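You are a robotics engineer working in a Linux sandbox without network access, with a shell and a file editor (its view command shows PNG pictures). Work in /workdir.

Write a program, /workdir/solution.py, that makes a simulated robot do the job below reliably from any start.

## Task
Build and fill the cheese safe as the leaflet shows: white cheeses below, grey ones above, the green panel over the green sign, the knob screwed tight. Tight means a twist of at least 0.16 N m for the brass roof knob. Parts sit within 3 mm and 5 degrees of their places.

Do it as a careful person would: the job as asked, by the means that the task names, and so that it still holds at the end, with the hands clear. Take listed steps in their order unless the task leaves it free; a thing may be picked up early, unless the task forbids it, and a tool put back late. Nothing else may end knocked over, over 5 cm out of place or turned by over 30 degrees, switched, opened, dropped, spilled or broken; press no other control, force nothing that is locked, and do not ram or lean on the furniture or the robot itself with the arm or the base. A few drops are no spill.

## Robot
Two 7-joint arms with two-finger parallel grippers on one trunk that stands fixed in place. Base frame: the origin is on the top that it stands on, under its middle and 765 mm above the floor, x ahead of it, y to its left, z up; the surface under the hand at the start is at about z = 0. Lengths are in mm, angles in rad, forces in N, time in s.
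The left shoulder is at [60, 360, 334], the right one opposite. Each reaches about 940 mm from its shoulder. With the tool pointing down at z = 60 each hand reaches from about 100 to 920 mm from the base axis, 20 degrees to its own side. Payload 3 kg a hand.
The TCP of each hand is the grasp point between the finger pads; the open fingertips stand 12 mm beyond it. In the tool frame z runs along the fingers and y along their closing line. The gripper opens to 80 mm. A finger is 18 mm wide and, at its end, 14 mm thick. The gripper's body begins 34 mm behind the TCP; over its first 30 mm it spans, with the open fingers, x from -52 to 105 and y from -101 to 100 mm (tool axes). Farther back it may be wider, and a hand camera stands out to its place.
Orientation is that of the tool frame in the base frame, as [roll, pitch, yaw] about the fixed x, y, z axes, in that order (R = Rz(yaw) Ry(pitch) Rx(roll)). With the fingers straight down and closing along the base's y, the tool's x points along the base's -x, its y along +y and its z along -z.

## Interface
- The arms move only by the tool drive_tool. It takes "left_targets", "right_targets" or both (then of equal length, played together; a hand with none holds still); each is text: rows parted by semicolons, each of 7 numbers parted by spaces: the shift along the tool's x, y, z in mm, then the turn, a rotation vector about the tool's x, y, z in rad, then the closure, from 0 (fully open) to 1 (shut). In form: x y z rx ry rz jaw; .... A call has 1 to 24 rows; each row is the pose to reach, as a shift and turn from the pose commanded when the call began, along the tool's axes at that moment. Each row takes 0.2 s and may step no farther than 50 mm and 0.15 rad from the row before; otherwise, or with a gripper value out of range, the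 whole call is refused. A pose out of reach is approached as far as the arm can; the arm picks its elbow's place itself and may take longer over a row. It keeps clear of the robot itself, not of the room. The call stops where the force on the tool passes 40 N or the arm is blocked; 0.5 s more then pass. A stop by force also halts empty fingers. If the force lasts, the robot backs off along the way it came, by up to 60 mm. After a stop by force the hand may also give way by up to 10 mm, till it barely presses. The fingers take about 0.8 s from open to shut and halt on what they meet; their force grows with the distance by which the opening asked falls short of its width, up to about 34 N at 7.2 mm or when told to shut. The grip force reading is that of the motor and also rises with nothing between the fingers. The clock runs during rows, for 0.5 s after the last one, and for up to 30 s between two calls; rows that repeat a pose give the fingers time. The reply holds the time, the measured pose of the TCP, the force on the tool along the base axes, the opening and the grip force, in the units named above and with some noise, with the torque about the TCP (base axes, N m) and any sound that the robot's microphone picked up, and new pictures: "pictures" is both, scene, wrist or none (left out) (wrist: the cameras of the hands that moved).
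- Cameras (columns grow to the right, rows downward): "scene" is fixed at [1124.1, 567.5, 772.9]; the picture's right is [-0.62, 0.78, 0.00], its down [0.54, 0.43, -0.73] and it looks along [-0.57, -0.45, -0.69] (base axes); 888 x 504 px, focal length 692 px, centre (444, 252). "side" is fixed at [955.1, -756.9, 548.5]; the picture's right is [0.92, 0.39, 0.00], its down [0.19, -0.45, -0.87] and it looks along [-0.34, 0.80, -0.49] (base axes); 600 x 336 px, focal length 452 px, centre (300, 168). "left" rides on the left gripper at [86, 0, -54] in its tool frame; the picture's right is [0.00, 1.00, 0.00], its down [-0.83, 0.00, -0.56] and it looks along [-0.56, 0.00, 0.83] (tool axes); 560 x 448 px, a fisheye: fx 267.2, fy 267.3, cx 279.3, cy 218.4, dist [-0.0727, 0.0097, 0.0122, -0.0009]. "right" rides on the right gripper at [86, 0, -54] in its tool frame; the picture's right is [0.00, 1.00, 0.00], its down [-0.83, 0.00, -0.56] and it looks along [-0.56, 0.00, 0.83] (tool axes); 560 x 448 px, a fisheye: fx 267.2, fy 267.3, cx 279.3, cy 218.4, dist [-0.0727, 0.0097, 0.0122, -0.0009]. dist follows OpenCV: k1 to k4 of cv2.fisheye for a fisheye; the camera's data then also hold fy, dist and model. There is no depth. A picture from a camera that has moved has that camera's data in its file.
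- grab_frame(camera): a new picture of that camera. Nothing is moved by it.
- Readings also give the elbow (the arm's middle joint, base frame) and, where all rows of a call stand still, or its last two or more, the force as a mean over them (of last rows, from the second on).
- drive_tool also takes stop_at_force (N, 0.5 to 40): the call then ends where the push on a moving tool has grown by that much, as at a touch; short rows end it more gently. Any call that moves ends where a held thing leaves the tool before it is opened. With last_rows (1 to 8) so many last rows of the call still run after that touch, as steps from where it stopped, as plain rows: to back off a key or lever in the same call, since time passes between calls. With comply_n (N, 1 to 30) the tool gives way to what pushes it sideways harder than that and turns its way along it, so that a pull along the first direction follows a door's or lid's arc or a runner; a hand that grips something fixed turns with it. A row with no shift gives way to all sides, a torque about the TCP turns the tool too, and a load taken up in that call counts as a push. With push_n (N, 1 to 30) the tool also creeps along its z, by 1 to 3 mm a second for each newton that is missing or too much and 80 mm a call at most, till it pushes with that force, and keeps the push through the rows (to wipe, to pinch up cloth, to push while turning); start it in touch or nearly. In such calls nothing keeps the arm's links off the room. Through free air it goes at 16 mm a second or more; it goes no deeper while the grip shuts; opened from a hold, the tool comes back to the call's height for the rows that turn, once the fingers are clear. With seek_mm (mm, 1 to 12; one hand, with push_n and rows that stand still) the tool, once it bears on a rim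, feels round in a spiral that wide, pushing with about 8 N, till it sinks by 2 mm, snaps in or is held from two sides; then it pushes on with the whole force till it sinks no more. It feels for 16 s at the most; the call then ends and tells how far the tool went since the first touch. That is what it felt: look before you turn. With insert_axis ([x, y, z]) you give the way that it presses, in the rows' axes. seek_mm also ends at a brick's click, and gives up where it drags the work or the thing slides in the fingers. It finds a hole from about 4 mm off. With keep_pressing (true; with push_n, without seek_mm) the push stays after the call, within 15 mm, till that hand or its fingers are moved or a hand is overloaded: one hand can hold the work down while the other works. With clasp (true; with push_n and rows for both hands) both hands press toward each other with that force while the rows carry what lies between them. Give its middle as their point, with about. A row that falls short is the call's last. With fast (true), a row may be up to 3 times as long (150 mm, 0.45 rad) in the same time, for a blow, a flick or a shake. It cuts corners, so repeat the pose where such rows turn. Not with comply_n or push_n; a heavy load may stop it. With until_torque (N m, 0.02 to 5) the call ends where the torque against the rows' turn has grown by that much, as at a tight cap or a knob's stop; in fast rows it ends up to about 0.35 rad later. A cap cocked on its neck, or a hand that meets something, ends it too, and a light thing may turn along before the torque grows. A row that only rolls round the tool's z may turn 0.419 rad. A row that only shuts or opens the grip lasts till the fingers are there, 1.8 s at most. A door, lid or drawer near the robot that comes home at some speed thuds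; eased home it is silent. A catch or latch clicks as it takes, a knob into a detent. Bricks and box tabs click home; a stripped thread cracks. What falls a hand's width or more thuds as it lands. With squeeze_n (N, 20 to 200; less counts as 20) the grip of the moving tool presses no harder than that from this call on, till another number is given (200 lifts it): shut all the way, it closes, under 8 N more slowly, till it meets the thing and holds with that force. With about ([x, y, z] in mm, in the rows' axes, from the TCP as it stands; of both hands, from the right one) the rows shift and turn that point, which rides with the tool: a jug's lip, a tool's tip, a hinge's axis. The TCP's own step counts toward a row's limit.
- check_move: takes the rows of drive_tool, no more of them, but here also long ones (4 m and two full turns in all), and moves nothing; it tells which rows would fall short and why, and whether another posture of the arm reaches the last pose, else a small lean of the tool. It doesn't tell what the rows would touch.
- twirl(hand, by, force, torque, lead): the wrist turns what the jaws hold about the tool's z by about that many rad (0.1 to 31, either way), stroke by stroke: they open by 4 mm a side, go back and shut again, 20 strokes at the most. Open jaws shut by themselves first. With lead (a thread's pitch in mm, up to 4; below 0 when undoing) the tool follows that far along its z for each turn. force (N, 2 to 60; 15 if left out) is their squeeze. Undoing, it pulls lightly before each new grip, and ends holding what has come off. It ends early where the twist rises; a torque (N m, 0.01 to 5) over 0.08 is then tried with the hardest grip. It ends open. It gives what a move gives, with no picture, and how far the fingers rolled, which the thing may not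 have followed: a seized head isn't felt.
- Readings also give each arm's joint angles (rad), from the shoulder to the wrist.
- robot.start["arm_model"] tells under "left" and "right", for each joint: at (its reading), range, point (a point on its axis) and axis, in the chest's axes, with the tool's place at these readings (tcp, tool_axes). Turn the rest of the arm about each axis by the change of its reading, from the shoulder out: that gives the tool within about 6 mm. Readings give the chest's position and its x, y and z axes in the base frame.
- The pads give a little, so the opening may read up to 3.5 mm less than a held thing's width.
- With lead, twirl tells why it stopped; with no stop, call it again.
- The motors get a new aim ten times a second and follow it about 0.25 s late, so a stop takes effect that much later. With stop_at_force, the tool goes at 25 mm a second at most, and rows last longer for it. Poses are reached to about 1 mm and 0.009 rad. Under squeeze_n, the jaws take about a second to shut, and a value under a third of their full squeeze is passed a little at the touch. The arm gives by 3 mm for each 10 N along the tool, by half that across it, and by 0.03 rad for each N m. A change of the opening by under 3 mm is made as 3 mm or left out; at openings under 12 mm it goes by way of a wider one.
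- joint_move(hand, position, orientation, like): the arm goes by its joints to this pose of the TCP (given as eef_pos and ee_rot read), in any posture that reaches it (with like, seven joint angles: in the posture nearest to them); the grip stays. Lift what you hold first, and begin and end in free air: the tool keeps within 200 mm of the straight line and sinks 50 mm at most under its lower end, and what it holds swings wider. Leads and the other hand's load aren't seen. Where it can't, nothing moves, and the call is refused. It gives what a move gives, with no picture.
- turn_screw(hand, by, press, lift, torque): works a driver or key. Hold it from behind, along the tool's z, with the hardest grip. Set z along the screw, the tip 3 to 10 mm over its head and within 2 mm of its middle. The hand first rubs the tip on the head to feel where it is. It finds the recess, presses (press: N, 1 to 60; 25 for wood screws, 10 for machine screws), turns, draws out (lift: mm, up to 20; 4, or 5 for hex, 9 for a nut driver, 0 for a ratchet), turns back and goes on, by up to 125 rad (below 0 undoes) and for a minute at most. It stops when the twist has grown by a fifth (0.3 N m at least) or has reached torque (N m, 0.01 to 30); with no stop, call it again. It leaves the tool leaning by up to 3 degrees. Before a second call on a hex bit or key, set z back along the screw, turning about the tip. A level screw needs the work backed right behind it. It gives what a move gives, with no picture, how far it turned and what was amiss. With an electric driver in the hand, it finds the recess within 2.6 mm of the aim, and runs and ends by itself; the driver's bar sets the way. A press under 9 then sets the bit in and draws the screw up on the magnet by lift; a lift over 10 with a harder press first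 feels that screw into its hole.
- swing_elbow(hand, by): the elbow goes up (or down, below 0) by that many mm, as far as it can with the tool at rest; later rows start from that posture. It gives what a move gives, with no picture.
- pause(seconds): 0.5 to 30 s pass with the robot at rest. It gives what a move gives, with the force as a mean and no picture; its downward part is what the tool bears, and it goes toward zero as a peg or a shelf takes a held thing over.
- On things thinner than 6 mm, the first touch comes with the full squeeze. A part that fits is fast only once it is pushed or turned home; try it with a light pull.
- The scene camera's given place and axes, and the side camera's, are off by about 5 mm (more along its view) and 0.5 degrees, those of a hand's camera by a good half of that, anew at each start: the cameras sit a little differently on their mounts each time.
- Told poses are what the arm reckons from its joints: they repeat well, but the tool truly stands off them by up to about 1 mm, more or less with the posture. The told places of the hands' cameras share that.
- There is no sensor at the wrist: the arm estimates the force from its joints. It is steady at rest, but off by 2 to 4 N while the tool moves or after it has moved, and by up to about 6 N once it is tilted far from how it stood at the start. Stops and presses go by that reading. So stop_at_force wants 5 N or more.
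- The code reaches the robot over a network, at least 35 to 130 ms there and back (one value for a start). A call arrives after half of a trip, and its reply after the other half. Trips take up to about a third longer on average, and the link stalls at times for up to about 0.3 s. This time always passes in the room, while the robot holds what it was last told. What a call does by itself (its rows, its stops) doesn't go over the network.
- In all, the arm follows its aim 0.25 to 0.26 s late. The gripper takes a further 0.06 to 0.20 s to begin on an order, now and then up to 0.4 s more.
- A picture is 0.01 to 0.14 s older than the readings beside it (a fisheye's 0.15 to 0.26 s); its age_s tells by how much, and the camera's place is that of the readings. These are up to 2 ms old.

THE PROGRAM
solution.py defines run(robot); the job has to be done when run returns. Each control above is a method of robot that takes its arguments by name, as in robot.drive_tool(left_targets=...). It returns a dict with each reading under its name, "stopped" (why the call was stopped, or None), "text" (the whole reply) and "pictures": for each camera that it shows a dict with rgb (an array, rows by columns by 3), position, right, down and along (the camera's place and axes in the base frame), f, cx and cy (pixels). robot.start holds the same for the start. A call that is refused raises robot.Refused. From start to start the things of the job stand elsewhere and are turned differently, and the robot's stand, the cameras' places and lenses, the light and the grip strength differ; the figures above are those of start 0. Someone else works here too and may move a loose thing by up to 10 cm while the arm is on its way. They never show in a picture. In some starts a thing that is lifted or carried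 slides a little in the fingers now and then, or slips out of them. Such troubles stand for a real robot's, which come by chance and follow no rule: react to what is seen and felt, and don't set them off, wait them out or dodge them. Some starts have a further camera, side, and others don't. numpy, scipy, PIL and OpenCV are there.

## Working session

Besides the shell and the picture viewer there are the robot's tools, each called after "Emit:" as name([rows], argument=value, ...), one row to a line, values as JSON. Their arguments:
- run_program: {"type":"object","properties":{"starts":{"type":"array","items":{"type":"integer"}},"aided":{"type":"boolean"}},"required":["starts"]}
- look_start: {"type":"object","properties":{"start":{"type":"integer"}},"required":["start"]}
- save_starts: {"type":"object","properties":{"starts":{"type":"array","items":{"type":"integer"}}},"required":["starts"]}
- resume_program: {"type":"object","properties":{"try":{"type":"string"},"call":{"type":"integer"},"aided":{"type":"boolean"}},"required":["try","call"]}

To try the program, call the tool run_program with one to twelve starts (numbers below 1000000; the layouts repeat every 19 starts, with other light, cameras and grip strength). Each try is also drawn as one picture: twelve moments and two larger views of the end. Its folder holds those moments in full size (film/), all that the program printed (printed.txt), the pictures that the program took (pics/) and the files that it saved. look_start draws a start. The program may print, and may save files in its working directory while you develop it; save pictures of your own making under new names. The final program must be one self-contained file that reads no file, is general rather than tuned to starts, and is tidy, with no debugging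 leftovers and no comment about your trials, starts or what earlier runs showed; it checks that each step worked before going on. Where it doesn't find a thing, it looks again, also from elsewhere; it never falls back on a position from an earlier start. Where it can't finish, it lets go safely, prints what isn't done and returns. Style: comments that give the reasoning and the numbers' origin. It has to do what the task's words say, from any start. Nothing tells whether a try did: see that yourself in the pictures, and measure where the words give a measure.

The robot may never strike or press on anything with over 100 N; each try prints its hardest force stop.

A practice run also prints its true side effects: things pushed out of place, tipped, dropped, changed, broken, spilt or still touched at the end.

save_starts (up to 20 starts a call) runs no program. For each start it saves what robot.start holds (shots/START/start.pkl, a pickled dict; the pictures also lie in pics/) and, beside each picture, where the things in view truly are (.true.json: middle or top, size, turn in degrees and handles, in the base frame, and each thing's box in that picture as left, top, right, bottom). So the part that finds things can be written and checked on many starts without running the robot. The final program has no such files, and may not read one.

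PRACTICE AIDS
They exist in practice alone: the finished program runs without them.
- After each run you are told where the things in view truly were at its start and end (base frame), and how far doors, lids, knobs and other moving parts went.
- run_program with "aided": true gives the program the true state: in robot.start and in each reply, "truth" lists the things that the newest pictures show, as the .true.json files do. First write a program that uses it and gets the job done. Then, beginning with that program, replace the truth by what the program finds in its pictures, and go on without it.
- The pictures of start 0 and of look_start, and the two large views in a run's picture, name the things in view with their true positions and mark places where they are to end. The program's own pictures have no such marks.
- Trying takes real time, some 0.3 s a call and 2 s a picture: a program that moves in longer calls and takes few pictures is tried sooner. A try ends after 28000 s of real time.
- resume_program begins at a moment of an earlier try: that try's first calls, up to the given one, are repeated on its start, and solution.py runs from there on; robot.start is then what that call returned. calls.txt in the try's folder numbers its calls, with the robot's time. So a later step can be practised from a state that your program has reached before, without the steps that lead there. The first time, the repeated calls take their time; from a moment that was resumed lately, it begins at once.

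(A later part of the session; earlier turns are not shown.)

```bash
cd /workdir; cat src/g_job.py
```

```text
# ---------------------------------------------------------------- the job

class Step:
    """One part's place. seat: in the base's axes; entry: how far above it the part first
    meets its guide; play: how far beside the middle it still goes in."""

    def __init__(self, name, seat, entry, play):
        self.name, self.seat, self.entry, self.play, self.done = name, seat, entry, play, False
        self.shape = next(shape for shape in KIT if name.endswith(shape.name))


def leaflet_steps():
    """The leaflet's pictures 2 to 10; its first one is the base, which lies ready."""
    dish, shelf = BASE_TOP - RECESS_DEPTH, BASE_TOP - SLOT_DEPTH
    roof = BASE_TOP + PANEL_HEIGHT - LIP_DEPTH
    rings = (-RING_PLACE, RING_PLACE)
    steps = [Step("dish", shift(z=dish), RECESS_DEPTH, 0.6)]
    steps += [Step("white cheese", shift(x, 0, dish + DISH_PLATE), 4, 2.0) for x in rings]
    steps += [Step("shelf", shift(z=shelf), SLOT_DEPTH, 0.5)]
    steps += [Step("grey cheese", shift(x, 0, shelf + SHELF_PLATE), 4, 2.0) for x in rings]
    steps += [Step("post", shift(x, y, BASE_TOP - SOCKET_DEPTH), SOCKET_DEPTH, 0.3)
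              for x, y in rectangle(2 * POST_PLACE, 2 * POST_PLACE)]
    steps += [Step("plain panel" if k < 4 else "green panel", turn(z=k * np.pi / 2) @ shift(0, -POST_PLACE, BASE_TOP),
                   PANEL_HEIGHT, 0.5) for k in (1, 2, 3, 4)]
    steps += [Step("roof", shift(z=roof), LIP_DEPTH, 0.9)]
    return steps + [Step("knob", shift(z=roof + BLOCK_TOP), STUD_TOP - BLOCK_TOP, 0.6)]


class Grasp:
    """A way to take a part: the tool's pose in the part's axes, and the opening to come with."""

    def __init__(self, arm, part, hold, width, opening):
        self.arm, self.part, self.hold, self.width, self.opening = arm, part, hold, width, opening

    def pose(self, above=0.0):
        """The tool's pose, or that so far back on the way in, which runs along the pads."""
        T = self.part.pose @ self.hold
        return shift(*above * unit(UP - T[:3, 1] * T[2, 1])) @ T


class Job:
    def __init__(self, robot):
        self.robot, self.scene, self.steps = robot, Scene(), leaflet_steps()
        self.left, self.right = Arm(robot, "left"), Arm(robot, "right")
        self.arms = self.left, self.right
        self.surveys, self.unsure = 0, True
        self.chances = 0                    # tries left to set the held part in as it is held
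        self.trying, self.failed = [], []   # poses of the hand: being tried, and tried in vain

    # ------------------------------------------------------------ getting about

    def other(self, arm):
        return self.right if arm is self.left else self.left

    def room(self, arm, T, opening):
        """The gap between the hand at T, with what it holds, and everything else."""
        things = [t for t in self.scene.things if t is not arm.held]
        points = hand_points(arm, T, opening)
        if arm.held:
            points = np.vstack([points, carry(T @ arm.in_hand, arm.held.shape.skin)])
        return gap_to(points, things + [Thing(ARM, self.other(arm).pose)])

    def travel(self, arm, goal, look=False):
        """Up, across and down, no higher than is needed to pass everything by 14 mm."""
        start, opening = arm.aim, max(arm.opening, 80 * (1 - arm.jaw))
        ends = min(self.room(arm, start, opening), self.room(arm, goal, opening))

        def raised(T, height):
            T = shift(z=max(0, height - T[2, 3])) @ T
            inward = unit((arm.shoulder - T[:3, 3]) * [1, 1, 0])
            # High up the arm reaches less far.
            return min((shift(*inward * d) @ T for d in range(0, 81, 20)), key=lambda P: max(arm.strain(P), 0.9))

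        def free(A, B, gap):
            return all(self.room(arm, T, opening) > gap for T in arm.line(A, B, 15, 0.1))

        for height in np.arange(min(start[2, 3], goal[2, 3]), 420, 15):
            A, B = (raised(T, height) if T[2, 3] < height else T for T in (start, goal))
            if free(A, B, 14) and free(start, A, min(ends, 3) - 1) and free(B, goal, min(ends, 3) - 1):
                stops = [T for T in (A, B) if T is not start and T is not goal]
                pace = 32 if arm.held else 45
                if B is not goal:
                    arm.move(*stops, step=pace)
                    arm.raise_elbow()
                    return arm.move(goal, step=pace, look=look)
                arm.move(*stops, goal, step=pace)
                arm.raise_elbow()
                return arm.look() if look else None
        raise Trouble("there is no free way for the %s hand" % arm.name)

    def park(self, arm, wide=False):
        """Over its own side of the table, or wide of it; from there it need not come back."""
        far, near = (shift(x, arm.side * y, z) @ hand_down() for x, y, z in ((300, 680, 330), (440, 390, 290)))
        rests = [far] if wide else [near, far]
        if min(apart(arm.aim, rest)[0] for rest in rests) > 5:
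            self.travel(arm, rests[0])

    def begin(self, arm, T):
        """The other hand makes way for work at T."""
        self.trying = [(arm, T)]
        self.park(self.other(arm), wide=arm.side * T[1, 3] < -120)

    def back_off(self, arm):
        """After a trouble: empty fingers let go of whatever they caught, and the hand rises."""
        if arm.has_lost():
            self.scene.things.remove(arm.held)
            arm.held = None
        if not arm.held and arm.jaw == 1:
            arm.grip(arm.opening + 10)
        if arm.pose[2, 3] < 240:
            arm.feel(shift(z=50) @ arm.aim, 15, step=10)

    # ------------------------------------------------------------ finding the kit

    def look_from(self, arm, eye, yaw, pitch):
        """The view, in a list, with the camera at eye; an empty list if that is out of reach."""
        T = hand_down(yaw, pitch)
        T = shift(*(np.array(eye, float) - T[:3, :3] @ arm.mount[:3, 3])) @ T
        if arm.strain(T) >= 1:
            return []
        view = self.travel(arm, T, look=True)
        view.blockers.append((ARM.solids, self.other(arm).pose))
        return [view]

    def overview(self):
        """Steep pictures of the whole table, from well above the leaflet's top edge.
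        Each time they are taken from other places."""
        dx, dy, dyaw = ((0, 0, 0), (60, 50, 0.5), (-30, -60, -0.5))[self.surveys % 3]
        self.surveys += 1
        views = []
        for arm, eyes in ((self.right, ((560, -20, 380, 0), (400, -60, 400, 0), (430, -280, 350, 0), (600, -280, 350, 0))),
                          (self.left, ((600, 340, 370, 0), (380, 380, 380, 0), (500, 170, 370, 1.5)))):
            if not arm.held:
                self.park(self.other(arm))
                arm.jaw = 0.0
                for x, y, z, yaw in eyes:
                    views += self.look_from(arm, (x + dx, y + dy, z), yaw + dyaw, 0.35)
        return views

    def calibrate(self, views):
        """Each hand looks at the base from three sides; only the true mounts make these agree."""
        base, close = self.scene.base, []
        for arm in self.arms:
            self.park(self.other(arm))
            for yaw in -arm.side * np.array([0, 0.5, 1]) * np.pi:
                close += self.look_from(arm, base.pivot + turn(z=yaw)[:3, :3] @ [-110, 0, 200], yaw, 0)
        views += close
        errors = {arm.name: np.eye(4) for arm in self.arms}
        fit(views, {base: FLAT}, self.scene.things, (6, 4, 3, 2, 1.2, 0.8), mounts=errors)
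        log('   calib', [round(support([v], base, self.scene.things)[0], 2) for v in close])  #D
        if min(support([view], base, self.scene.things)[0] for view in close) < SEEN:
            raise Trouble("the views of the base do not agree")
        for arm in self.arms:
            arm.mount = arm.mount @ errors[arm.name]

    def survey(self):
        """Look over the table and bring the scene up to date."""
        scene, margin = self.scene, 80 * (self.surveys > 0)
        views = self.overview()
        scene.find_base(views)
        if not scene.parts(LEAFLET):
            scene.find_leaflet(views)
        if scene.wood is None:
            self.calibrate(views)
            scene.face_sign(views)
            scene.wood = colour(views, scene.base, np.vstack([DISC + [x, 0, BASE_TOP] for x in (-75, 75)]), scene.things)
        scene.forget_moved(views)
        scene.find_parts(views, margin, next(step for step in self.steps if not step.done))
        scene.sort_colours(views)

    def take_stock(self):
        for arm in self.arms:
            self.back_off(arm)
        if self.left.held or self.right.held:
            # The free hand sees only its own side well; the rest waits till both are free.
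            self.scene.find_base(self.overview())
            return
        for _ in range(3):
            self.survey()
            if not self.scene.missing():
                break
        self.unsure = False

    # ------------------------------------------------------------ choosing a grasp

    def effort(self, arm, poses, opening, ignored, least=1.5):
        """What speaks against these poses of the hand, or infinity."""
        strain = max(arm.strain(T) for T in poses)
        if strain >= 1:
            return np.inf
        gap, things = 40, [t for t in self.scene.things if t not in ignored]
        for T in poses:
            gap = min(gap, gap_to(hand_points(arm, T, opening), things))
            if gap < least:
                return np.inf
        failures = sum(who is arm and np.all(np.less(apart(T, poses[0]), (15, 0.3))) for who, T in self.failed)
        return 8 * strain ** 2 + 0.12 * max(0, 7 - gap) ** 2 + 8 * failures

    def set_downs(self, arm, step, part, hold, width, least=1.5):
        """The seats, among those that look alike, where this hold suits: (effort, seat)."""
        options = [(np.inf, step.seat)]
        for twin in part.shape.twins:
            T = self.scene.base.pose @ step.seat @ twin @ hold
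            # The knob can be screwed only along the tool's own axis.
            if T[2, 2] < (-0.998 if part.shape is KNOB else -0.4):
                poses = [shift(z=z) @ T for z in (0, 15, step.entry + 30)]
                options.append((self.effort(arm, poses, width + 10, [part], least), step.seat @ twin))
        return options

    def plan(self, parts, step=None, without=()):
        """The easiest grasp of any of these parts that also suits the step's place, or None.
        The things in without are taken to be gone."""
        ways = []
        for part, arm in itertools.product(parts, self.arms):
            for (kind, (hold, width, cost)), twin in itertools.product(enumerate(part.shape.grasps), part.shape.twins):
                for spare, extra in ((16, 0), (9, 4)):
                    grasp = Grasp(arm, part, twin @ hold, width, width + spare)
                    T = grasp.pose()
                    if T[2, 2] < -0.4 and arm.strain(T) < 1:
                        ease = cost + extra + 6 * tilt_of(T @ turn(x=np.pi)) + 0.4 * abs(arm.roll(T) - 0.6 * arm.side)
                        ways.append((ease + 4 * (arm.side * (part.pivot[1] - self.scene.base.pivot[1]) < 0), kind, grasp))
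        best, least, ends = None, np.inf, {}
        for ease, kind, grasp in sorted(ways, key=lambda way: way[0]):
            arm, part = grasp.arm, grasp.part
            if step and ease < least:
                if (arm, kind) not in ends:
                    ends[arm, kind] = min(c for c, _ in self.set_downs(arm, step, part, grasp.hold, grasp.width))
                ease += ends[arm, kind]
            if ease < least:
                ease += self.effort(arm, [grasp.pose(z) for z in (0, 15, 35, 60, 90)], grasp.opening, [part, *without])
            if ease < least:
                best, least = grasp, ease
        if best and not without: log('plan', best.part.name, step and 'for seat', best.arm.name, show(best.part.pose), 'hand', show(best.pose() @ inv(hand_down()))[-22:], 'open', best.opening, 'cost %.1f' % least)  #D
        return best

    def plan_room(self, parts):
        """No part can be taken so as to suit its place. The grasp to move one of them
        into the open instead, or else what is in its way, the steadiest thing first."""
        def topples(thing):
            size = thing.shape.bounds[1] - thing.shape.bounds[0]
            return size[2] / size[:2].min()

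        grasp = self.plan(parts)
        near = [t for t in self.scene.loose() if t not in parts
                and min(np.linalg.norm((t.pivot - p.pivot)[:2]) for p in parts) < 150]
        groups = [group for count in (1, 2, 3) for group in itertools.combinations(near, count)]
        for group in sorted(groups, key=lambda group: sum(3 + topples(t) for t in group)):
            if not grasp and self.plan(parts, without=group):
                grasp = self.plan(sorted(group, key=topples)[:1]) or self.plan(group)
        return grasp

    # ------------------------------------------------------------ taking a part

    def sight(self, part, views, slack, before=0.0):
        """Fit the part. Someone may have moved it, or a neighbour, since the look before,
        so the newest view has to bear them out by itself. Returns the share confirmed."""
        scene, view = self.scene, views[-1]
        old = part.pose  #D
        scene.refine(views, part, slack, WIDE)
        share = scene.trial(view, part, part.pose, leeway(1, 0.02, 1e-4, 0.02))[0]
        log('  look %.2f' % share, delta(old, part.pose))  #D
        if share < max(SEEN, 0.7 * before) and scene.shows(view, part):
            raise Trouble("the %s is not where it was" % part.name)
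        for thing in scene.loose():
            if thing is not part and not thing.doubted and np.linalg.norm(thing.pivot - part.pivot) < 260:
                if support([view], thing, scene.things)[1] > 20 and scene.trial(view, thing, thing.pose, FLAT)[0] < 0.35:
                    thing.doubted = True
                    raise Trouble("a %s nearby is not where it was" % thing.name)
        return share

    def pick(self, grasp):
        arm, part = grasp.arm, grasp.part
        self.begin(arm, grasp.pose())
        arm.jaw = 1 - grasp.opening / 80
        # The lower look is taken with the fingertips 12 mm over the part's top.
        low = part.skin[:, 2].max() - grasp.pose()[2, 3] + 24
        views = [self.travel(arm, grasp.pose(low + 55), look=True)]
        share = self.sight(part, views, FLAT if part.flat else leeway(3, 0.02, 0.02, 0.05))
        views.append(arm.move(grasp.pose(low), step=25, look=True))
        self.sight(part, views, FLAT if part.flat else LOOSE, share)
        arm.settle(grasp.pose(low - 4), np.zeros(3), 0.6)
        way = grasp.pose()[:3, 3] - grasp.pose(low - 4)[:3, 3]
        if arm.feel(shift(*way) @ arm.aim, 7, step=10):
            raise Trouble("the fingers met something beside the %s" % part.name)
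        view = arm.look()
        share, pose = self.scene.trial(view, part, part.pose, leeway(2, 0.02, 0.02, 0.05))
        log('  between %.2f' % share, delta(part.pose, pose))  #D
        if self.scene.shows(view, part) and (share < 0.35 or apart(pose, part.pose)[0] > 3.5):
            raise Trouble("the %s is not between the fingers" % part.name)
        # Cheese is held with the softest grip there is.
        arm.grip(0, squeeze_n=20 if part.shape is CHEESE else 200)
        log('  grip', arm.opening, arm.reply[arm.name + '_finger_force'], arm.force)  #D
        if not grasp.width - 4 < arm.opening < grasp.width + 2:
            raise Trouble("the fingers did not close on the %s" % part.name)
        arm.take(part, grasp.hold)
        self.see_held(arm, arm.move(shift(*unit(-way) * 25) @ arm.aim, step=6, look=True))

    # ------------------------------------------------------------ setting it in

    def see_held(self, arm, view):
        """Fit the held part. One picture tells its height and its swing between the pads worse
        than the grasp did: a slide counts only if it is over 1.3 mm or 1.2 degrees and fits better."""
        part, scene, was = arm.held, self.scene, arm.held.pose
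        fits = [scene.trial(view, part, was, np.array([0.7, 1, 0.05, 0.004, 0.002, 0.004]))]
        for drop in (0, 5, 10, 15):
            share, pose = scene.trial(view, part, shift(z=-drop) @ was, np.array([1, 1, 2, 0.004, 0.006, 0.004]))
            if (was - pose)[2] @ np.r_[part.shape.pivot, 1] > 1.3:
                fits.append((share - 0.03, pose))
        for swing in (-0.15, -0.06, 0.06, 0.15):
            share, pose = scene.trial(view, part, arm.pose @ turn(y=swing) @ arm.in_hand, np.array([2, 1, 3, 0.01, 0.05, 0.01]))
            if apart(was, pose)[1] > rad(1.2):
                fits.append((share - 0.1, pose))
        share, pose = max(fits, key=lambda f: f[0])
        log('  held %.2f' % fits[0][0], delta(inv(arm.pose) @ was @ part.hinge, inv(arm.pose) @ pose @ part.hinge), 'SLID %.2f' % share if pose is not fits[0][1] else '')  #D
        if share < 0.4:
            raise Trouble("the %s is not in the hand as it was" % part.name)
        arm.carry_at(pose)

    def see_safe(self, view):
        scene, old = self.scene, self.scene.base.pose
        if scene.shows(view, scene.base, *scene.built()):
            share = scene.refine_safe([view], leeway(3, 0.3, 0.002, 0.02))
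            log('  safe %.2f' % share, delta(old, scene.base.pose))  #D
            if share < SEEN:
                scene.put_base(old)
                raise Trouble("the safe is not where it was")

    def height(self, arm, goal):
        """How far the held part is above the pose goal."""
        return arm.held.pivot[2] - carry(goal, arm.held.shape.pivot)[2]

    def lower(self, arm, goal, entry):
        """Lower the held part till it bears on something. Stops act 0.25 s late, so it creeps
        where it may touch. Cheese dents from 7 N on and is let go just short of its place."""
        legs = [(0.3, 2)] if arm.held.shape is CHEESE else [(entry - 3, 1), (3, 4), (-4, 1)]
        for height, pace in legs:
            way = self.height(arm, goal) - height
            if way > 0 and (arm.feel(shift(z=-way) @ arm.aim, 7, pace) or self.height(arm, goal) > height + 2):
                break
            if height > 50:
                # A panel that has one corner on a post swings in the fingers with next to no force.
                before = arm.in_hand
                self.see_held(arm, arm.look())
                if apart(before, arm.in_hand)[1] > rad(1.2):
                    break
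        log('  down: h %.1f' % self.height(arm, goal), arm.force)  #D

    def let_go(self, arm):
        """Open and rise; returns the view of what was left there."""
        arm.release()
        return arm.move(shift(z=8) @ arm.aim, shift(z=45) @ arm.aim, step=15, look=True)

    def place(self, arm, step):
        part, scene = arm.held, self.scene
        hold = inv(arm.in_hand)
        effort, seat = min(self.set_downs(arm, step, part, hold, arm.width, least=-1),
                           key=lambda o: o[0] + 0.3 * abs(arm.roll(scene.base.pose @ o[1] @ hold) - arm.roll(arm.aim)))
        if effort == np.inf:
            self.chances = 0
            raise Trouble("the %s cannot be set in as it is held" % part.name)

        def over(height):
            return shift(z=step.entry + height) @ scene.base.pose @ seat @ inv(arm.in_hand)

        def see(view):
            self.see_held(arm, view)
            self.see_safe(view)

        def is_in():
            # The knob goes half way down the stud before its thread begins.
            limit = 9 if part.shape is KNOB else min(2.5, step.entry - 2)
            return self.height(arm, scene.base.pose @ seat) < limit

        self.begin(arm, over(-step.entry))
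        # Cheese passes the tab beside its ring; the roof would hide the safe and looks from aside.
        first = over(36 if part.shape is CHEESE else 20) @ shift(x=-35 * (part.shape is ROOF))
        see(self.travel(arm, first, look=True))
        if step.play < 1 and part.shape is not ROOF:
            see(arm.move(over(3), step=10, look=True))
        # What bears on a rim is looked at again, and then tried a little to each side.
        for x, y in ((0, 0), (0, 0), (0.9, 0), (-0.9, 0), (0, 0.8), (0, -0.8)):
            arm.settle(over(2.5) @ shift(x, y), carry(arm.in_hand @ inv(seat) @ step.seat, np.zeros(3)), step.play / 2.5)
            log('  settled', delta(scene.base.pose @ seat, part.pose))  #D
            self.lower(arm, scene.base.pose @ seat, step.entry)
            if not is_in():
                see(arm.look())
            if is_in():
                break
            arm.move(shift(z=step.entry + 3 - self.height(arm, scene.base.pose @ seat)) @ arm.aim, step=5)
        else:
            raise Trouble("the %s does not go in" % part.name)
        if part.shape is KNOB:
            self.tighten(arm)
        view = self.let_go(arm)
        part.pose, part.flat = scene.base.pose @ seat, False
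        self.confirm(view, step, part, seat)

    def tighten(self, arm):
        """The thread is six turns long. A twist that rises within the first two means that the
        knob is cocked. The twist reads up to 0.08 N m off, hence 0.25 for the 0.16 asked."""
        rolled = 0.0
        for _ in range(8):
            angle, stopped = arm.twirl(15, 0.25)
            rolled += angle
            if stopped and rolled > 4 * np.pi:
                return
            if stopped:
                arm.twirl(-rolled - 3, 0.25)
                rolled = 0.0
            if rolled > 20 * np.pi:
                break
        self.let_go(arm)
        raise Trouble("the knob does not come tight")

    def confirm(self, view, step, part, seat):
        """The part is in if the picture fits no other pose clearly better than its seat.
        The knob has already shown by its twist that it is."""
        scene = self.scene
        self.see_safe(view)
        seated = scene.trial(view, part, scene.base.pose @ seat, leeway(0.6, 0.4, 0.01, 0.2 if part.shape is KNOB else 0.01))[0]
        free, part.pose = scene.trial(view, part, scene.base.pose @ seat, LOOSE)
        log('  check %.2f free %.2f' % (seated, free), delta(scene.base.pose @ seat, part.pose))  #D
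        if seated < max(SEEN, free - 0.15) and part.shape is not KNOB:
            raise Trouble("the %s does not sit in its place" % part.name)
        part.seat, part.pose, step.done = seat, scene.base.pose @ seat, True

    def spare_place(self, arm):
        """A pose in which the held part can stand upright, out of the way; else the one it had."""
        part, hold = arm.held, inv(arm.in_hand)
        rest = min(part.shape.twins, key=lambda T: ((T @ hold)[2, 2].round(2), apart(T, np.eye(4))[1]))
        for goal in self.scene.free_places(part, rest):
            poses = [shift(z=z) @ goal @ hold for z in (0, 20, 60)]
            if self.effort(arm, poses, arm.width + 12, [part]) < 3:
                return goal
        return arm.origin

    def set_aside(self, arm):
        part, goal = arm.held, self.spare_place(arm)
        log('  aside', part.name, show(goal))  #D
        self.begin(arm, goal @ inv(arm.in_hand))
        self.see_held(arm, self.travel(arm, shift(z=20) @ goal @ inv(arm.in_hand), look=True))
        arm.move(shift(z=6) @ goal @ inv(arm.in_hand), step=6)
        self.lower(arm, goal, 3)
        if self.height(arm, goal) > 3:
            raise Trouble("the %s met something on the free spot" % part.name)
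        part.flat = True
        view = self.let_go(arm)
        part.pose = goal
        self.sight(part, [view], FLAT)

    # ------------------------------------------------------------ the steps

    def advance(self, step):
        """One go at a step, from wherever the last one ended."""
        scene = self.scene
        arm = next((arm for arm in self.arms if arm.held), None)
        if not arm:
            parts = [t for t in scene.loose() if t.name == step.name]
            if not parts:
                raise Trouble("no %s is in sight" % step.name)
            for part in parts:
                # A part that a doubtful picture disowned may sit in its place after all.
                if part.shape is not KNOB and part.shape.distance(carry(inv(scene.base.pose @ step.seat), part.skin)).max() < 2:
                    part.seat, step.done = step.seat, True
                    return
            grasp = self.plan(parts, step)
            self.chances = 2 if grasp else 0
            grasp = grasp or self.plan_room(parts)
            if not grasp:
                raise Trouble("no %s can be reached" % step.name)
            arm = grasp.arm
            self.pick(grasp)
        if self.chances:
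            self.chances -= 1
            self.place(arm, step)
        else:
            self.set_aside(arm)

    def do(self, step):
        """After any trouble the hands back off and the table is looked over anew."""
        for _ in range(10):
            try:
                if self.unsure:
                    self.take_stock()
                self.advance(step)
            except (Trouble, self.robot.Refused) as trouble:
                print("%s: %s; looking again." % (step.name, trouble))
                self.failed += self.trying
                self.trying, self.unsure = [], True
            if step.done:
                break
        return step.done

    def finish(self):
        """Whatever is still held is put down, and the hands go clear."""
        for arm, action in itertools.product(self.arms, (self.back_off, self.put_down, self.park)):
            try:
                action(arm)
            except (Trouble, self.robot.Refused) as trouble:
                print("While clearing up: %s." % trouble)

    def put_down(self, arm):
        """On a free spot, or else back where it was taken: there is surely something under it."""
        try:
            if arm.held:
                self.set_aside(arm)
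        finally:
            if arm.held:
                self.travel(arm, shift(z=30) @ arm.origin @ inv(arm.in_hand))
                arm.feel(shift(z=-35) @ arm.aim, 7, step=2)
                self.let_go(arm)


def run(robot):
    job = Job(robot)
    for step in job.steps:
        if not job.do(step):
            break
    job.finish()
    undone = [step.name for step in job.steps if not step.done]
    print("Not done: %s." % ", ".join(undone) if undone else "The cheese safe is built and filled, and its knob is tight.")
```

```bash
cd /workdir; cat src/f_scene.py; cat dev/build.py dev/guard.py dev/t_dev.py dev/lg.sh dev/off.py
```

```text
# ---------------------------------------------------------------- what stands where

AREA = np.array([[170.0, -520.0], [800.0, 540.0]])      # the piece of the table that the hands can serve
FLAT = leeway(5, 0.02, 1e-4, 0.05)
LOOSE = leeway(5, 3, 0.08, 0.1)
WIDE = 5, 3, 2, 1.2, 0.8        # sigmas that catch a pose some 10 px off
# Of a thing that is there, a picture confirms 55 to 95 % of the edges; elsewhere 10 to 40 %.
SEEN = 0.45
DISC = at_height(np.vstack([polygon(7, 6), polygon(14, 12)]), 0)
CHEESE_FACES = np.vstack([DISC, DISC + [0, 0, 22]])


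def redness(log_rgb):
    return log_rgb[..., 0] - log_rgb[..., 2]


def greenness(log_rgb):
    return log_rgb[..., 1] - log_rgb[..., 0]


def skin_of(solids, gap):
    return np.vstack([solid.skin(gap) for solid in solids])


HAND_SKIN, FINGER_SKIN = skin_of(HAND, 8), skin_of(FINGER, 4)
BALL = unit(box(-1, 1, -1, 1, -1, 1).skin(0.3))


def gap_to(points, things):
    """The least distance from the points to the things and the table; 40 stands for far."""
    gap = min(40.0, points[:, 2].min())
    for thing in things:
        local = carry(inv(thing.pose), points)
        low, high = thing.shape.bounds
        local = local[((local > low - max(gap, 0)) & (local < high + max(gap, 0))).all(1)]
        if len(local):
            gap = min(gap, thing.shape.distance(local).min())
    return gap


def hand_points(arm, T, opening):
    """Points on the fingers, the hand, the last link and the wrist, with the tool at T."""
    parts = [carry(T @ F, FINGER_SKIN) for F in finger_poses(opening)] + [carry(T, HAND_SKIN)]
    # The last link is 45 mm in radius with a bulge to 92 mm.
    parts += [carry(T, BALL * [92, 92, 45] - [0, 0, 150]), carry(T, BALL * 60 - [0, 0, arm.FLANGE + 25])]
    # The forearm comes to the wrist from its left. The radii include 12 mm for the elbow's swing.
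    wrist, forearm, out = arm.posture(T)
    left = np.cross(out, T[:3, 2])
    for back, aside, radius in ((0, 0, 68), (0, 82, 64), (95, 80, 55), (185, 40, 65), (270, 0, 72)):
        parts.append(wrist - back * forearm + aside * left + radius * BALL)
    return np.vstack(parts)


class Scene:
    """The things on the table, as the pictures last showed them."""

    def __init__(self):
        self.base = Thing(BASE, np.eye(4))
        self.things, self.wood = [], None

    def parts(self, *shapes):
        return [t for t in self.things if t.shape in shapes]

    def built(self):
        return [t for t in self.things if t.seat is not None]

    def loose(self):
        return [t for t in self.parts(*KIT) if t.seat is None]

    def missing(self):
        return [shape for shape, count in KIT.items() if len(self.parts(shape)) < count]

    # ------------------------------------------------------------ following known things

    def put_base(self, pose):
        self.base.pose = pose
        for part in self.built():
            part.pose = pose @ part.seat

    def refine_safe(self, views, slack, sigmas=(3, 2, 1.2, 0.8)):
        """Fit the base together with all that is built on it; returns the share confirmed."""
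        self.put_base(shift(*self.base.pose[:2, 3]) @ turn(z=yaw_of(self.base.pose)))
        views = best_views(views, self.base, self.things) if len(views) > 4 else views
        fit(views, {self.base: slack}, self.things, sigmas, riders=self.built())
        shares = np.array([support(views, t, self.things) for t in [self.base] + self.built()])
        return shares[:, 0] @ shares[:, 1] / (shares[:, 1].sum() + 3)

    def refine(self, views, thing, slack, sigmas=(3, 2, 1.2, 0.8)):
        """Fit one thing; returns the share of its edges that the pictures then confirm."""
        things = [t for t in self.things if t is not thing] + [thing]
        views = best_views(views, thing, things)
        if thing.shape is CHEESE:
            slack = slack * [1, 1, 1, 1, 1, 1e-3]       # its spin does not show
        if views:
            fit(views, {thing: slack}, things, sigmas)
        return support(views, thing, things)[0] if views else 0.0

    def shows(self, view, *things):
        """Whether enough of these things is in view to tell anything."""
        return sum(support([view], thing, self.things)[1] for thing in things) > 10

    def trial(self, view, thing, pose, slack):
        """The share and the pose that a fit from this pose would give; the thing stays as it is."""
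        kept, thing.pose = thing.pose, pose
        result = self.refine([view], thing, slack, WIDE), thing.pose
        thing.pose = kept
        return result

    def level(self, thing):
        """Set a thing flat on the table or a tray if its fit is that near to it."""
        up = thing.pose[2, :3]
        axis = np.eye(3)[np.argmax(np.abs(up))] * np.sign(up[np.argmax(np.abs(up))])
        flat = nudged(thing.pose, np.r_[0, 0, 0, np.cross(thing.pose[:3, :3] @ axis, UP)], thing.pivot)
        heights = carry(flat, thing.shape.skin)[:, 2]
        floor = min((0, TRAY_TOP), key=lambda z: abs(z - heights.min()))
        thing.flat = np.abs(thing.skin[:, 2] - heights).max() < 2.0 and abs(floor - heights.min()) < 2.2
        if thing.flat:
            thing.pose = shift(z=floor - heights.min()) @ flat

    def forget_moved(self, views):
        """Fit all that is in view anew, and forget what is no longer in its place."""
        for thing in self.loose() + self.parts(RACK, TRAY):
            if support(views, thing, self.things)[1] > 10:
                if self.refine(views, thing, LOOSE if thing.shape in KIT else FLAT, WIDE) < SEEN:
                    log('   gone:', thing.name, show(thing.pose))  #D
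                    self.things.remove(thing)
                self.level(thing)

    # ------------------------------------------------------------ finding things

    def find_base(self, views):
        """The base is sought with all that is built on it."""
        known, old = self.base in self.things, self.base.pose
        if known and self.refine_safe(views, FLAT, WIDE) > SEEN:
            return
        self.things += [] if known else [self.base]
        rated = []
        for score, pose in Chart(views, *AREA).candidates(BASE, np.eye(4), 0, 6):
            self.put_base(min((pose @ T for T in BASE.twins), key=lambda T: apart(T, old)[1]))
            rated.append((self.refine_safe(views, FLAT), score, self.base.pose))
        share, score, pose = max(rated, key=lambda c: c[0] + c[1])
        self.put_base(pose if share > SEEN else old)
        if share <= SEEN:
            raise Trouble("the base was not found")

    def face_sign(self, views):
        """Turn the base's model so that its -y side is the one with the green sign."""
        patch = np.array([[x, -85.6, BASE_TOP] for x in np.linspace(-30, 30, 9)])
        front, back = (greenness(colour(views, self.base, patch * [1, s, 1], self.things)) for s in (1, -1))
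        if not abs(front - back) > 0.15:
            raise Trouble("the green sign was not found")
        if back > front:
            self.put_base(self.base.pose @ turn(z=np.pi))

    def find_leaflet(self, views):
        """The leaflet is paler than the table: seek the pose with the most of that along its rim."""
        rim = [(y, 0, 0, 1) for y in np.linspace(-190, 190, 14)]
        rim += [(212 * s, z, -s, 0) for s in (-1, 1) for z in np.linspace(20, 280, 10)]
        rim = np.array(rim)
        tints = [cv2.GaussianBlur(redness(np.log(v.rgb.clip(4))), (0, 0), 2) for v in views]

        def contrast(poses, inset):
            spots = [carry(LEAFLET_LEAN, np.c_[0 * rim[:, 0], rim[:, :2] + s * inset * rim[:, 2:]]) for s in (1, -1)]
            points = np.array([carry(T, np.vstack(spots)) for T in poses])
            total = 0.0
            for view, tint in zip(views, tints):
                uv, seen = view.project(points)
                within, beyond = np.split(view.sample(tint, uv), 2, axis=1)
                seen = np.logical_and(*np.split(seen & (uv[..., 1] < view.centre[1] + 60), 2, axis=1))
                total = total + (seen * (beyond - within).clip(-0.5, 0.5)).sum(1)
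            return total

        # It stands between the robot and the base.
        best = np.array([self.base.pose[0, 3] - 190, 20.0, 0.0])
        for reach, count, inset in (((150, 180, 0.5), 13, 18), ((25, 30, 0.1), 9, 7)):
            grid = np.array(list(itertools.product(*(np.linspace(b - r, b + r, count) for b, r in zip(best, reach)))))
            best = grid[np.argmax(contrast([shift(x, y) @ turn(z=a) for x, y, a in grid], inset))]
        leaflet = Thing(LEAFLET, shift(*best[:2]) @ turn(z=best[2]))
        if self.refine(views, leaflet, leeway(6, 0.02, 1e-4, 0.03)) < 0.3:
            raise Trouble("the leaflet was not found")
        self.things.append(leaflet)

    def find_parts(self, views, margin, step):
        """Seek what is missing: first in the holders and in the seat that was to be filled,
        then all over; large things first, since they hide and mimic small ones."""
        chart = Chart(views, AREA[0] - margin, AREA[1] + margin, self.parts(LEAFLET))
        if not self.parts(RACK):
            self.find(chart, RACK, 1, floors=(0,), slack=FLAT)
        places = [(step.shape, self.base.pose @ step.seat)] if self.parts(*KIT) else []
        for rack, x in itertools.product(self.parts(RACK), HOLDER_PLACES):
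            places.append((POST, rack.pose @ shift(x, POST_ROW, TRAY_TOP)))
            places.append((PANEL, rack.pose @ shift(x, PANEL_ROW, TRAY_TOP) @ turn(z=np.pi / 2)))
        self.find_at(views, places)
        for shape in self.missing():
            self.find(chart, shape, KIT[shape] - len(self.parts(shape)))
        if not self.parts(TRAY):
            self.find(chart, TRAY, 1, floors=(0,), slack=FLAT)

    def find(self, chart, shape, count, rests=(np.eye(4),), floors=(0, TRAY_TOP), slack=LOOSE):
        """Add the things of this shape that the chart shows best; there may be fewer than count."""
        known = self.parts(shape)
        poses = [c for rest in rests for floor in floors
                 for c in chart.candidates(shape, rest, floor, count + len(known) + 4)]
        fresh = [c for c in poses if all(np.linalg.norm(carry(c[1], shape.pivot) - t.pivot) > 15 for t in known)]
        rated = []
        for score, pose in sorted(fresh, key=lambda c: -c[0])[:2 * count + 6]:
            thing = Thing(shape, pose)
            share = self.refine(chart.views, thing, slack)
            if share > SEEN and self.plausible(chart.views, thing):
                rated.append((share + score, thing))
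        for rating, thing in sorted(rated, key=lambda c: -c[0]):
            if len(self.parts(shape)) < len(known) + count and not self.overlaps(thing):
                self.level(thing)
                self.things.append(thing)
                log('   found', thing.name, show(thing.pose), '%.2f' % rating)  #D

    def find_at(self, views, places):
        """Try these (shape, pose); all at once, since they hide one another."""
        guesses = [Thing(shape, pose) for shape, pose in places if shape in self.missing()]
        guesses = [thing for thing in guesses if not self.overlaps(thing)]
        self.things += guesses
        shares = [self.refine(views, thing, leeway(3, 0.02, 0.02, 0.05)) for thing in guesses]
        for share, thing in sorted(zip(shares, guesses), key=lambda c: c[0]):
            if share < 0.55 or len(self.parts(thing.shape)) > KIT[thing.shape] or not self.plausible(views, thing):
                self.things.remove(thing)
            self.level(thing)
        if guesses: log('   tried', np.round(shares, 2))  #D

    def plausible(self, views, thing):
        """Round wooden things have a cheese's outline, but a cheese has next to no colour."""
        if thing.shape is not CHEESE:
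            return True
        return redness(colour(views, thing, CHEESE_FACES, self.things + [thing])) < redness(self.wood) - 0.15

    def overlaps(self, thing):
        """Whether a thing would share its room with a known one."""
        if thing.shape not in KIT:
            return gap_to(thing.skin + 4 * UP, self.parts(RACK, TRAY, BASE)) < -2.5
        return gap_to(thing.skin + 4 * UP, self.parts(*KIT, BASE, LEAFLET)) < -2.5 or any(
            np.linalg.norm(t.pivot - thing.pivot) < 15 for t in self.parts(thing.shape))

    def sort_colours(self, views):
        """Of four cheeses the two brighter ones are white; of four panels the greenest is green."""
        rails = np.array([[x, y, z] for x in np.linspace(-55, 55, 9) for y, z in ((-3, 87), (3, 87), (0, 94))])
        kinds = ((CHEESE, ["grey cheese"] * 2 + ["white cheese"] * 2, CHEESE_FACES, np.mean),
                 (PANEL, ["plain panel"] * 3 + ["green panel"], rails, greenness))
        for shape, names, spots, measure in kinds:
            new = [t for t in self.parts(shape) if t.name not in names]
            for thing in self.parts(shape):
                if thing not in new:
                    names.remove(thing.name)
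            if len(new) == len(names):
                new.sort(key=lambda t: measure(colour(views, t, spots, self.things)))
                for thing, name in zip(new, names):
                    thing.name = name

    def free_places(self, part, rest):
        """Level places where a part could lie in the pose rest, the roomiest first."""
        def cells(points):
            return np.round((points[..., :2] - AREA[0] + 150) / 4).astype(np.int32)

        def draw(outlines):
            """The distance in mm from these outlines, on a map of 4 mm cells."""
            chart = np.ones(cells(AREA[1] + 150)[::-1], np.uint8)
            for points in outlines:
                cv2.fillConvexPoly(chart, cv2.convexHull(cells(points)), 0)
            return 4 * cv2.distanceTransform(chart, cv2.DIST_L2, 3).T

        trays = self.parts(RACK, TRAY)
        others = [t for t in self.things if t is not part and t not in trays]
        holders = [carry(t.pose, solid.corners) for t in trays for solid in t.shape.solids[1:]]
        room = draw([t.skin for t in others] + holders)
        # Low things are taken with the hand's body beside them, which needs much more room.
        low_room = draw([t.skin for t in others if t.skin[:, 2].max() < 90])
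        mat = draw([carry(t.pose, at_height(rectangle(305, 245), 0)) for t in trays]) == 0
        # Between the robot's foot and the things that stand on it, the table is sure to be there.
        table = draw([np.vstack([t.skin for t in trays + [self.base]] + [np.zeros(3)])]) == 0
        table &= draw([t.skin for t in trays]) > 8
        spots = np.mgrid[AREA[0, 0]:AREA[1, 0]:16, AREA[0, 1]:AREA[1, 1]:16].reshape(2, -1).T
        away = np.linalg.norm(spots - part.pivot[:2], axis=1)
        places = []
        for yaw in np.arange(12) * np.pi / 6:
            outline = np.unique(carry(turn(z=yaw) @ rest, part.shape.skin)[:, :2].round(-1), axis=0)
            under = tuple(cells(spots[:, None] + outline).T)
            worth = np.minimum(room[under].min(0), 35) + 0.4 * np.minimum(low_room[under].min(0), 120) - 0.02 * away
            for floor, level in ((0, table), (TRAY_TOP, mat)):
                usable = np.nonzero(level[under].all(0) & (room[under].min(0) > 16))[0]
                places += [(worth[k], shift(*spots[k], floor) @ turn(z=yaw) @ rest) for k in usable]
        return [pose for _, pose in sorted(places, key=lambda place: -place[0])]

"""build.py [tail files...]: src/*.py (+ dev tails) -> solution.py"""
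import sys,glob
s=''.join(open(f).read() for f in sorted(glob.glob('/workdir/src/*.py')))
for t in sys.argv[1:]: s+=open('/workdir/dev/'+t).read()+'\n'
open('/workdir/solution.py','w').write(s.rstrip()+'\n')
compile(s,'solution.py','exec'); print(len(s.splitlines()),'lines')
import pickle, time, os
np.set_printoptions(precision=2, suppress=True, linewidth=170)
class Budget(BaseException): pass
class Guard:
    """dev only: call budget + log"""
    def __init__(s,robot,limit): s._r=robot; s._n=0; s._limit=limit; s.start=robot.start; s.Refused=robot.Refused; s.shots=[]; s.t0=time.time(); s.last=robot.start
    def __getattr__(s,k):
        f=getattr(s._r,k)
        def g(**kw):
            s._n+=1
            if s._n>s._limit: raise Budget()
            r=f(**kw); s.last=r
            for c,p in (r.get('pictures') or {}).items(): s.shots.append(dict(n=s._n,cam=c,pic=p,read={a:b for a,b in r.items() if a!='pictures'}))
            return r
        return g
import json
G=None
def log(*a): print(*a,flush=True)
def show(T): return '%s yaw %.1f tilt %.1f'%(T[:3,3].round(1),np.degrees(yaw_of(T)),np.degrees(tilt_of(T)))
def delta(A,B): return '%s %s'%((B[:3,3]-A[:3,3]).round(1),np.degrees(rotvec(B@inv(A))).round(1))
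SHAPES={s.name:s for s in (BASE,DISH,SHELF,CHEESE,POST,PANEL,ROOF,KNOB,RACK,TRAY,LEAFLET)}
def state(job):
    T=job.scene.things
    return dict(things=[(t.shape.name,t.name,t.pose,t.seat) for t in T],flat=[t.flat for t in T],wood=job.scene.wood,done=[s.done for s in job.steps],
                mounts={a.name:a.mount for a in job.arms},arms={a.name:(a.aim,a.jaw) for a in job.arms},n=G._n,unsure=job.unsure,surveys=job.surveys,chances=job.chances,
                taken={a.name:a.origin for a in job.arms},held={a.name:(T.index(a.held),a.in_hand,a.width) for a in job.arms if a.held})
def restore(job,st):
    for k,(sh,name,pose,seat) in enumerate(st['things']):
        t=Thing(SHAPES[sh],pose); t.name=name; t.seat=seat; job.scene.things.append(t); t.flat=st['flat'][k] if 'flat' in st else seat is None
    if job.scene.parts(BASE): job.scene.base=job.scene.parts(BASE)[0]
    job.scene.wood=st['wood']; job.unsure=st.get('unsure',False); job.surveys=st.get('surveys',1); job.chances=st.get('chances',0)
    for s,k in zip(job.steps,st['done']): s.done=k is not None and k is not False
    for a in job.arms:
        a.mount=st['mounts'][a.name]; a.aim,a.jaw=st['arms'][a.name]
        if a.name in st.get('held',{}): k,a.in_hand,a.width=st['held'][a.name]; a.held=job.scene.things[k]; a.held.hinge=inv(a.in_hand); a.origin=st.get('taken',{}).get(a.name)
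def run(robot):
    global G
    cfg=json.load(open('/workdir/tmp/cfg.json'))
    G=Guard(robot,cfg.get('budget',1100)); states={}
    start=robot.start
    if cfg.get('resume'):
        D=pickle.load(open('/workdir/runs/%s/shots.pkl'%cfg['resume'][0],'rb')); start=D['start']
        G.start={**start,**{k:v for k,v in robot.start.items() if k!='pictures'}}
    job=Job(G); look=Arm.view; tally=[]
    def spy(arm):
        v=look(arm); G.shots[-1]['state']=state(job); return v
    Arm.view=spy
    def marked(name):
        f=getattr(Job,name)
        def g(self,*a):
            states[G._n]=state(job); log('===',name,*[x.name for x in a],'call',G._n,'t %.0f real %.0f'%(G.last['clock'],time.time()-G.t0))
            try: return f(self,*a)
            except Trouble as e: tally.append('%s@%d'%(e,G._n)); raise
        setattr(Job,name,g)
    marked('advance'); marked('take_stock')
    try:
        if cfg.get('resume'): G._n=cfg['resume'][1]; restore(job,D['states'][G._n])
        if cfg.get('pre'): exec(cfg['pre'],globals(),locals())
        for k,step in enumerate(job.steps[:cfg.get('steps',99)]):
            if not step.done and not job.do(step): break
        job.finish()
    except Budget as e: log('BUDGET','call',G._n)
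    finally:
        pickle.dump(dict(shots=G.shots,start=start,states=states,mounts={a.name:a.mount for a in job.arms}),open('shots.pkl','wb'))
        print('\n'*0+' '*300); print('done %d/16 real %.0f'%(sum(s.done for s in job.steps),time.time()-G.t0),tally)
#!/bin/bash
# lg.sh run from_call to_call
awk -v a=$2 -v b=$3 '/^===/{for(i=1;i<=NF;i++) if($i=="call") c=$(i+1)} c>=a && c<=b' /workdir/runs/$1/printed.txt | grep -v "^      elbow" | sed 's/stopped in row \([0-9]*\) ([a-z]* hand): the force on the tool changed by as much as was asked.*short/touch r\1 short/; s/  */ /g; s/\[ /[/g; s/ \]/]/g' | cut -c1-${4:-170}
exec(open('/workdir/dev/data.py').read())
_show=show
exec(open('/workdir/dev/guard.py').read()); exec(open('/workdir/dev/t_dev.py').read())
def job_at(run,call=None):
    D=pickle.load(open(f'/workdir/runs/{run}/shots.pkl','rb'))
    class R: start=D['start']
    job=Job(R); restore(job,D['states'][call if call else max(D['states'])]); 
    for a in job.arms: a.pose=a.aim
    return job,D
def layout(n):
    """a Job with the true things of layout n"""
    st=pickle.load(open(f'/workdir/shots/{n}/start.pkl','rb'))
    class R: start=st
    job=Job(R); T={}
    for f in glob.glob(f'/workdir/shots/{n}/pics/*.true.json'):
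        for t in json.load(open(f))['things']: T[(t['name'],tuple(t['centre']))]=t
    for (name,c),t in T.items():
        k=name.split()[-1]; sh=SHAPES[k]; th=Thing(sh,shift(*c)@turn(z=rad(t['yaw']))@shift(z=-t['size'][2]/2))
        if k=='cheese': th.name='white cheese' if 'white' in name else 'grey cheese'
        if k=='panel': th.name='green panel' if 'green' in name else 'plain panel'
        job.scene.things.append(th)
    sc=job.scene; sc.base=sc.parts(BASE)[0]
    P=sc.parts(POST); m=np.mean([p.pose[:3,3] for p in P],0)
    rack=Thing(RACK,shift(m[0],m[1],0)@turn(z=yaw_of(sc.parts(PANEL)[0].pose)-np.pi/2)@shift(y=40)); sc.things+=[rack,Thing(TRAY,shift(m[0]-14,rack.pose[1,3]-607)@turn(z=-0.02))]
    L=pickle.load(open('/workdir/tmp/leaf.pkl','rb')); l,k=L.get(n,(shift(355,55),L[4][1]))
    sc.things+=[Thing(LEAFLET,l),Thing(KNOB,k)]
    return job
_C={}
def shot(run,n):
    """view n of a run (with the mounts of that time) and the things as they were believed before it was used"""
    if run not in _C: _C[run]=load(run)
    V,_,D=_C[run]; s=[s for s in D['shots'] if s['n']==n][0]
    return [v for v in V if v.n==n][0],things_of(s['state'])
def crop(v,box,scale=4):
    x0,y0,x1,y1=box; return cv2.resize(v.rgb[y0:y1,x0:x1,::-1].astype(np.uint8),None,fx=scale,fy=scale,interpolation=cv2.INTER_CUBIC)
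def measure(groups,build,par,freepar,sig=(2.5,1.5,1,.8,.8),parsd=3):
    """groups: list of (views, pose, leeway, other things). Joint fit of dims and poses."""
    par=dict(par); th=[Thing(build(par),g[1].copy()) for g in groups]; m=len(freepar)
    n=m+6*len(th); stiff=1/np.concatenate([np.full(m,parsd*1.)]+[g[2] for g in groups])**2; moved=np.zeros(n)
    for sigma in sig:
      for it in range(3):
        sh=build(par); N=np.diag(stiff); b=-stiff*moved; alt=[]
        for k in freepar:
            for e in (1e-3,-1e-3):
                s2=build({**par,k:par[k]+e})
                if len(s2.points)==len(sh.points): break
            alt.append((s2,e))
        for gi,(t,g) in enumerate(zip(th,groups)):
            t.shape=sh
            for v in g[0]:
                tr=Trace(v,t,[t]+list(g[3]),np.ceil(2.5*sigma+2))
                if not len(tr.local): continue
                way,tot,P,uv=tr.pull(sigma); G=tr.gradient(P,uv)
                eye=carry(inv(t.pose),v.eye); allp=sh.edges_from(eye)[0]
                idx=np.argmin(np.linalg.norm(tr.local[:,None]-allp[None],axis=2),1); J=np.zeros((len(way),n))
                for k,(s2,e) in enumerate(alt):
                    a2=s2.edges_from(eye)[0]
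                    if len(a2)==len(allp): J[:,k]=(((a2-allp)[idx]/e)@t.pose[:3,:3].T*G).sum(1)
                o=m+6*gi; R=t.pose[:3,:3]; J[:,o:o+6]=np.c_[G@R,np.cross(P-t.pose[:3,3],G)@R]
                w=tr.weight*tot/(tot+.15)/max(sigma,1)**2
                N+=J.T@(J*w[:,None]); b+=J.T@(way*w)
        s=np.linalg.solve(N,b); moved+=s
        for k,nm in enumerate(freepar): par[nm]+=s[k]
        for gi,t in enumerate(th): q=s[m+6*gi:m+6*gi+6]; t.pose=t.pose@shift(*q[:3])@turn(*q[3:])
    sd=np.sqrt(np.diag(np.linalg.inv(N)))[:m]
    print({k:'%.2f+-%.2f'%(par[k],e) for k,e in zip(freepar,sd)})
    for t,g in zip(th,groups): t.shape=build(par); print('   ',show(t.pose),'%.2f'%support(g[0],t,[t]+list(g[3]))[0])
    return par,th
def flat(T,z): return shift(T[0,3],T[1,3],z)@turn(z=yaw_of(T))
def fk(start,name,q):
    m=start['arm_model'][name]; M=np.eye(4); P=[]; A=[]
    for p,a,d in zip(m['point'],m['axis'],np.array(q)-m['at']):
        P.append(carry(M,p)+[0,0,334]); A.append(M[:3,:3]@a); M=M@shift(*p)@turn(*unit(a)*d)@shift(*-np.array(p))
    return np.array(P),np.array(A)
def swivel(sh,e,w):
    n=unit(w-sh); up=unit(UP-n*n[2]); d=unit((e-sh)-n*((e-sh)@n)); return np.degrees(np.arctan2(np.cross(up,d)@n,up@d))
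```

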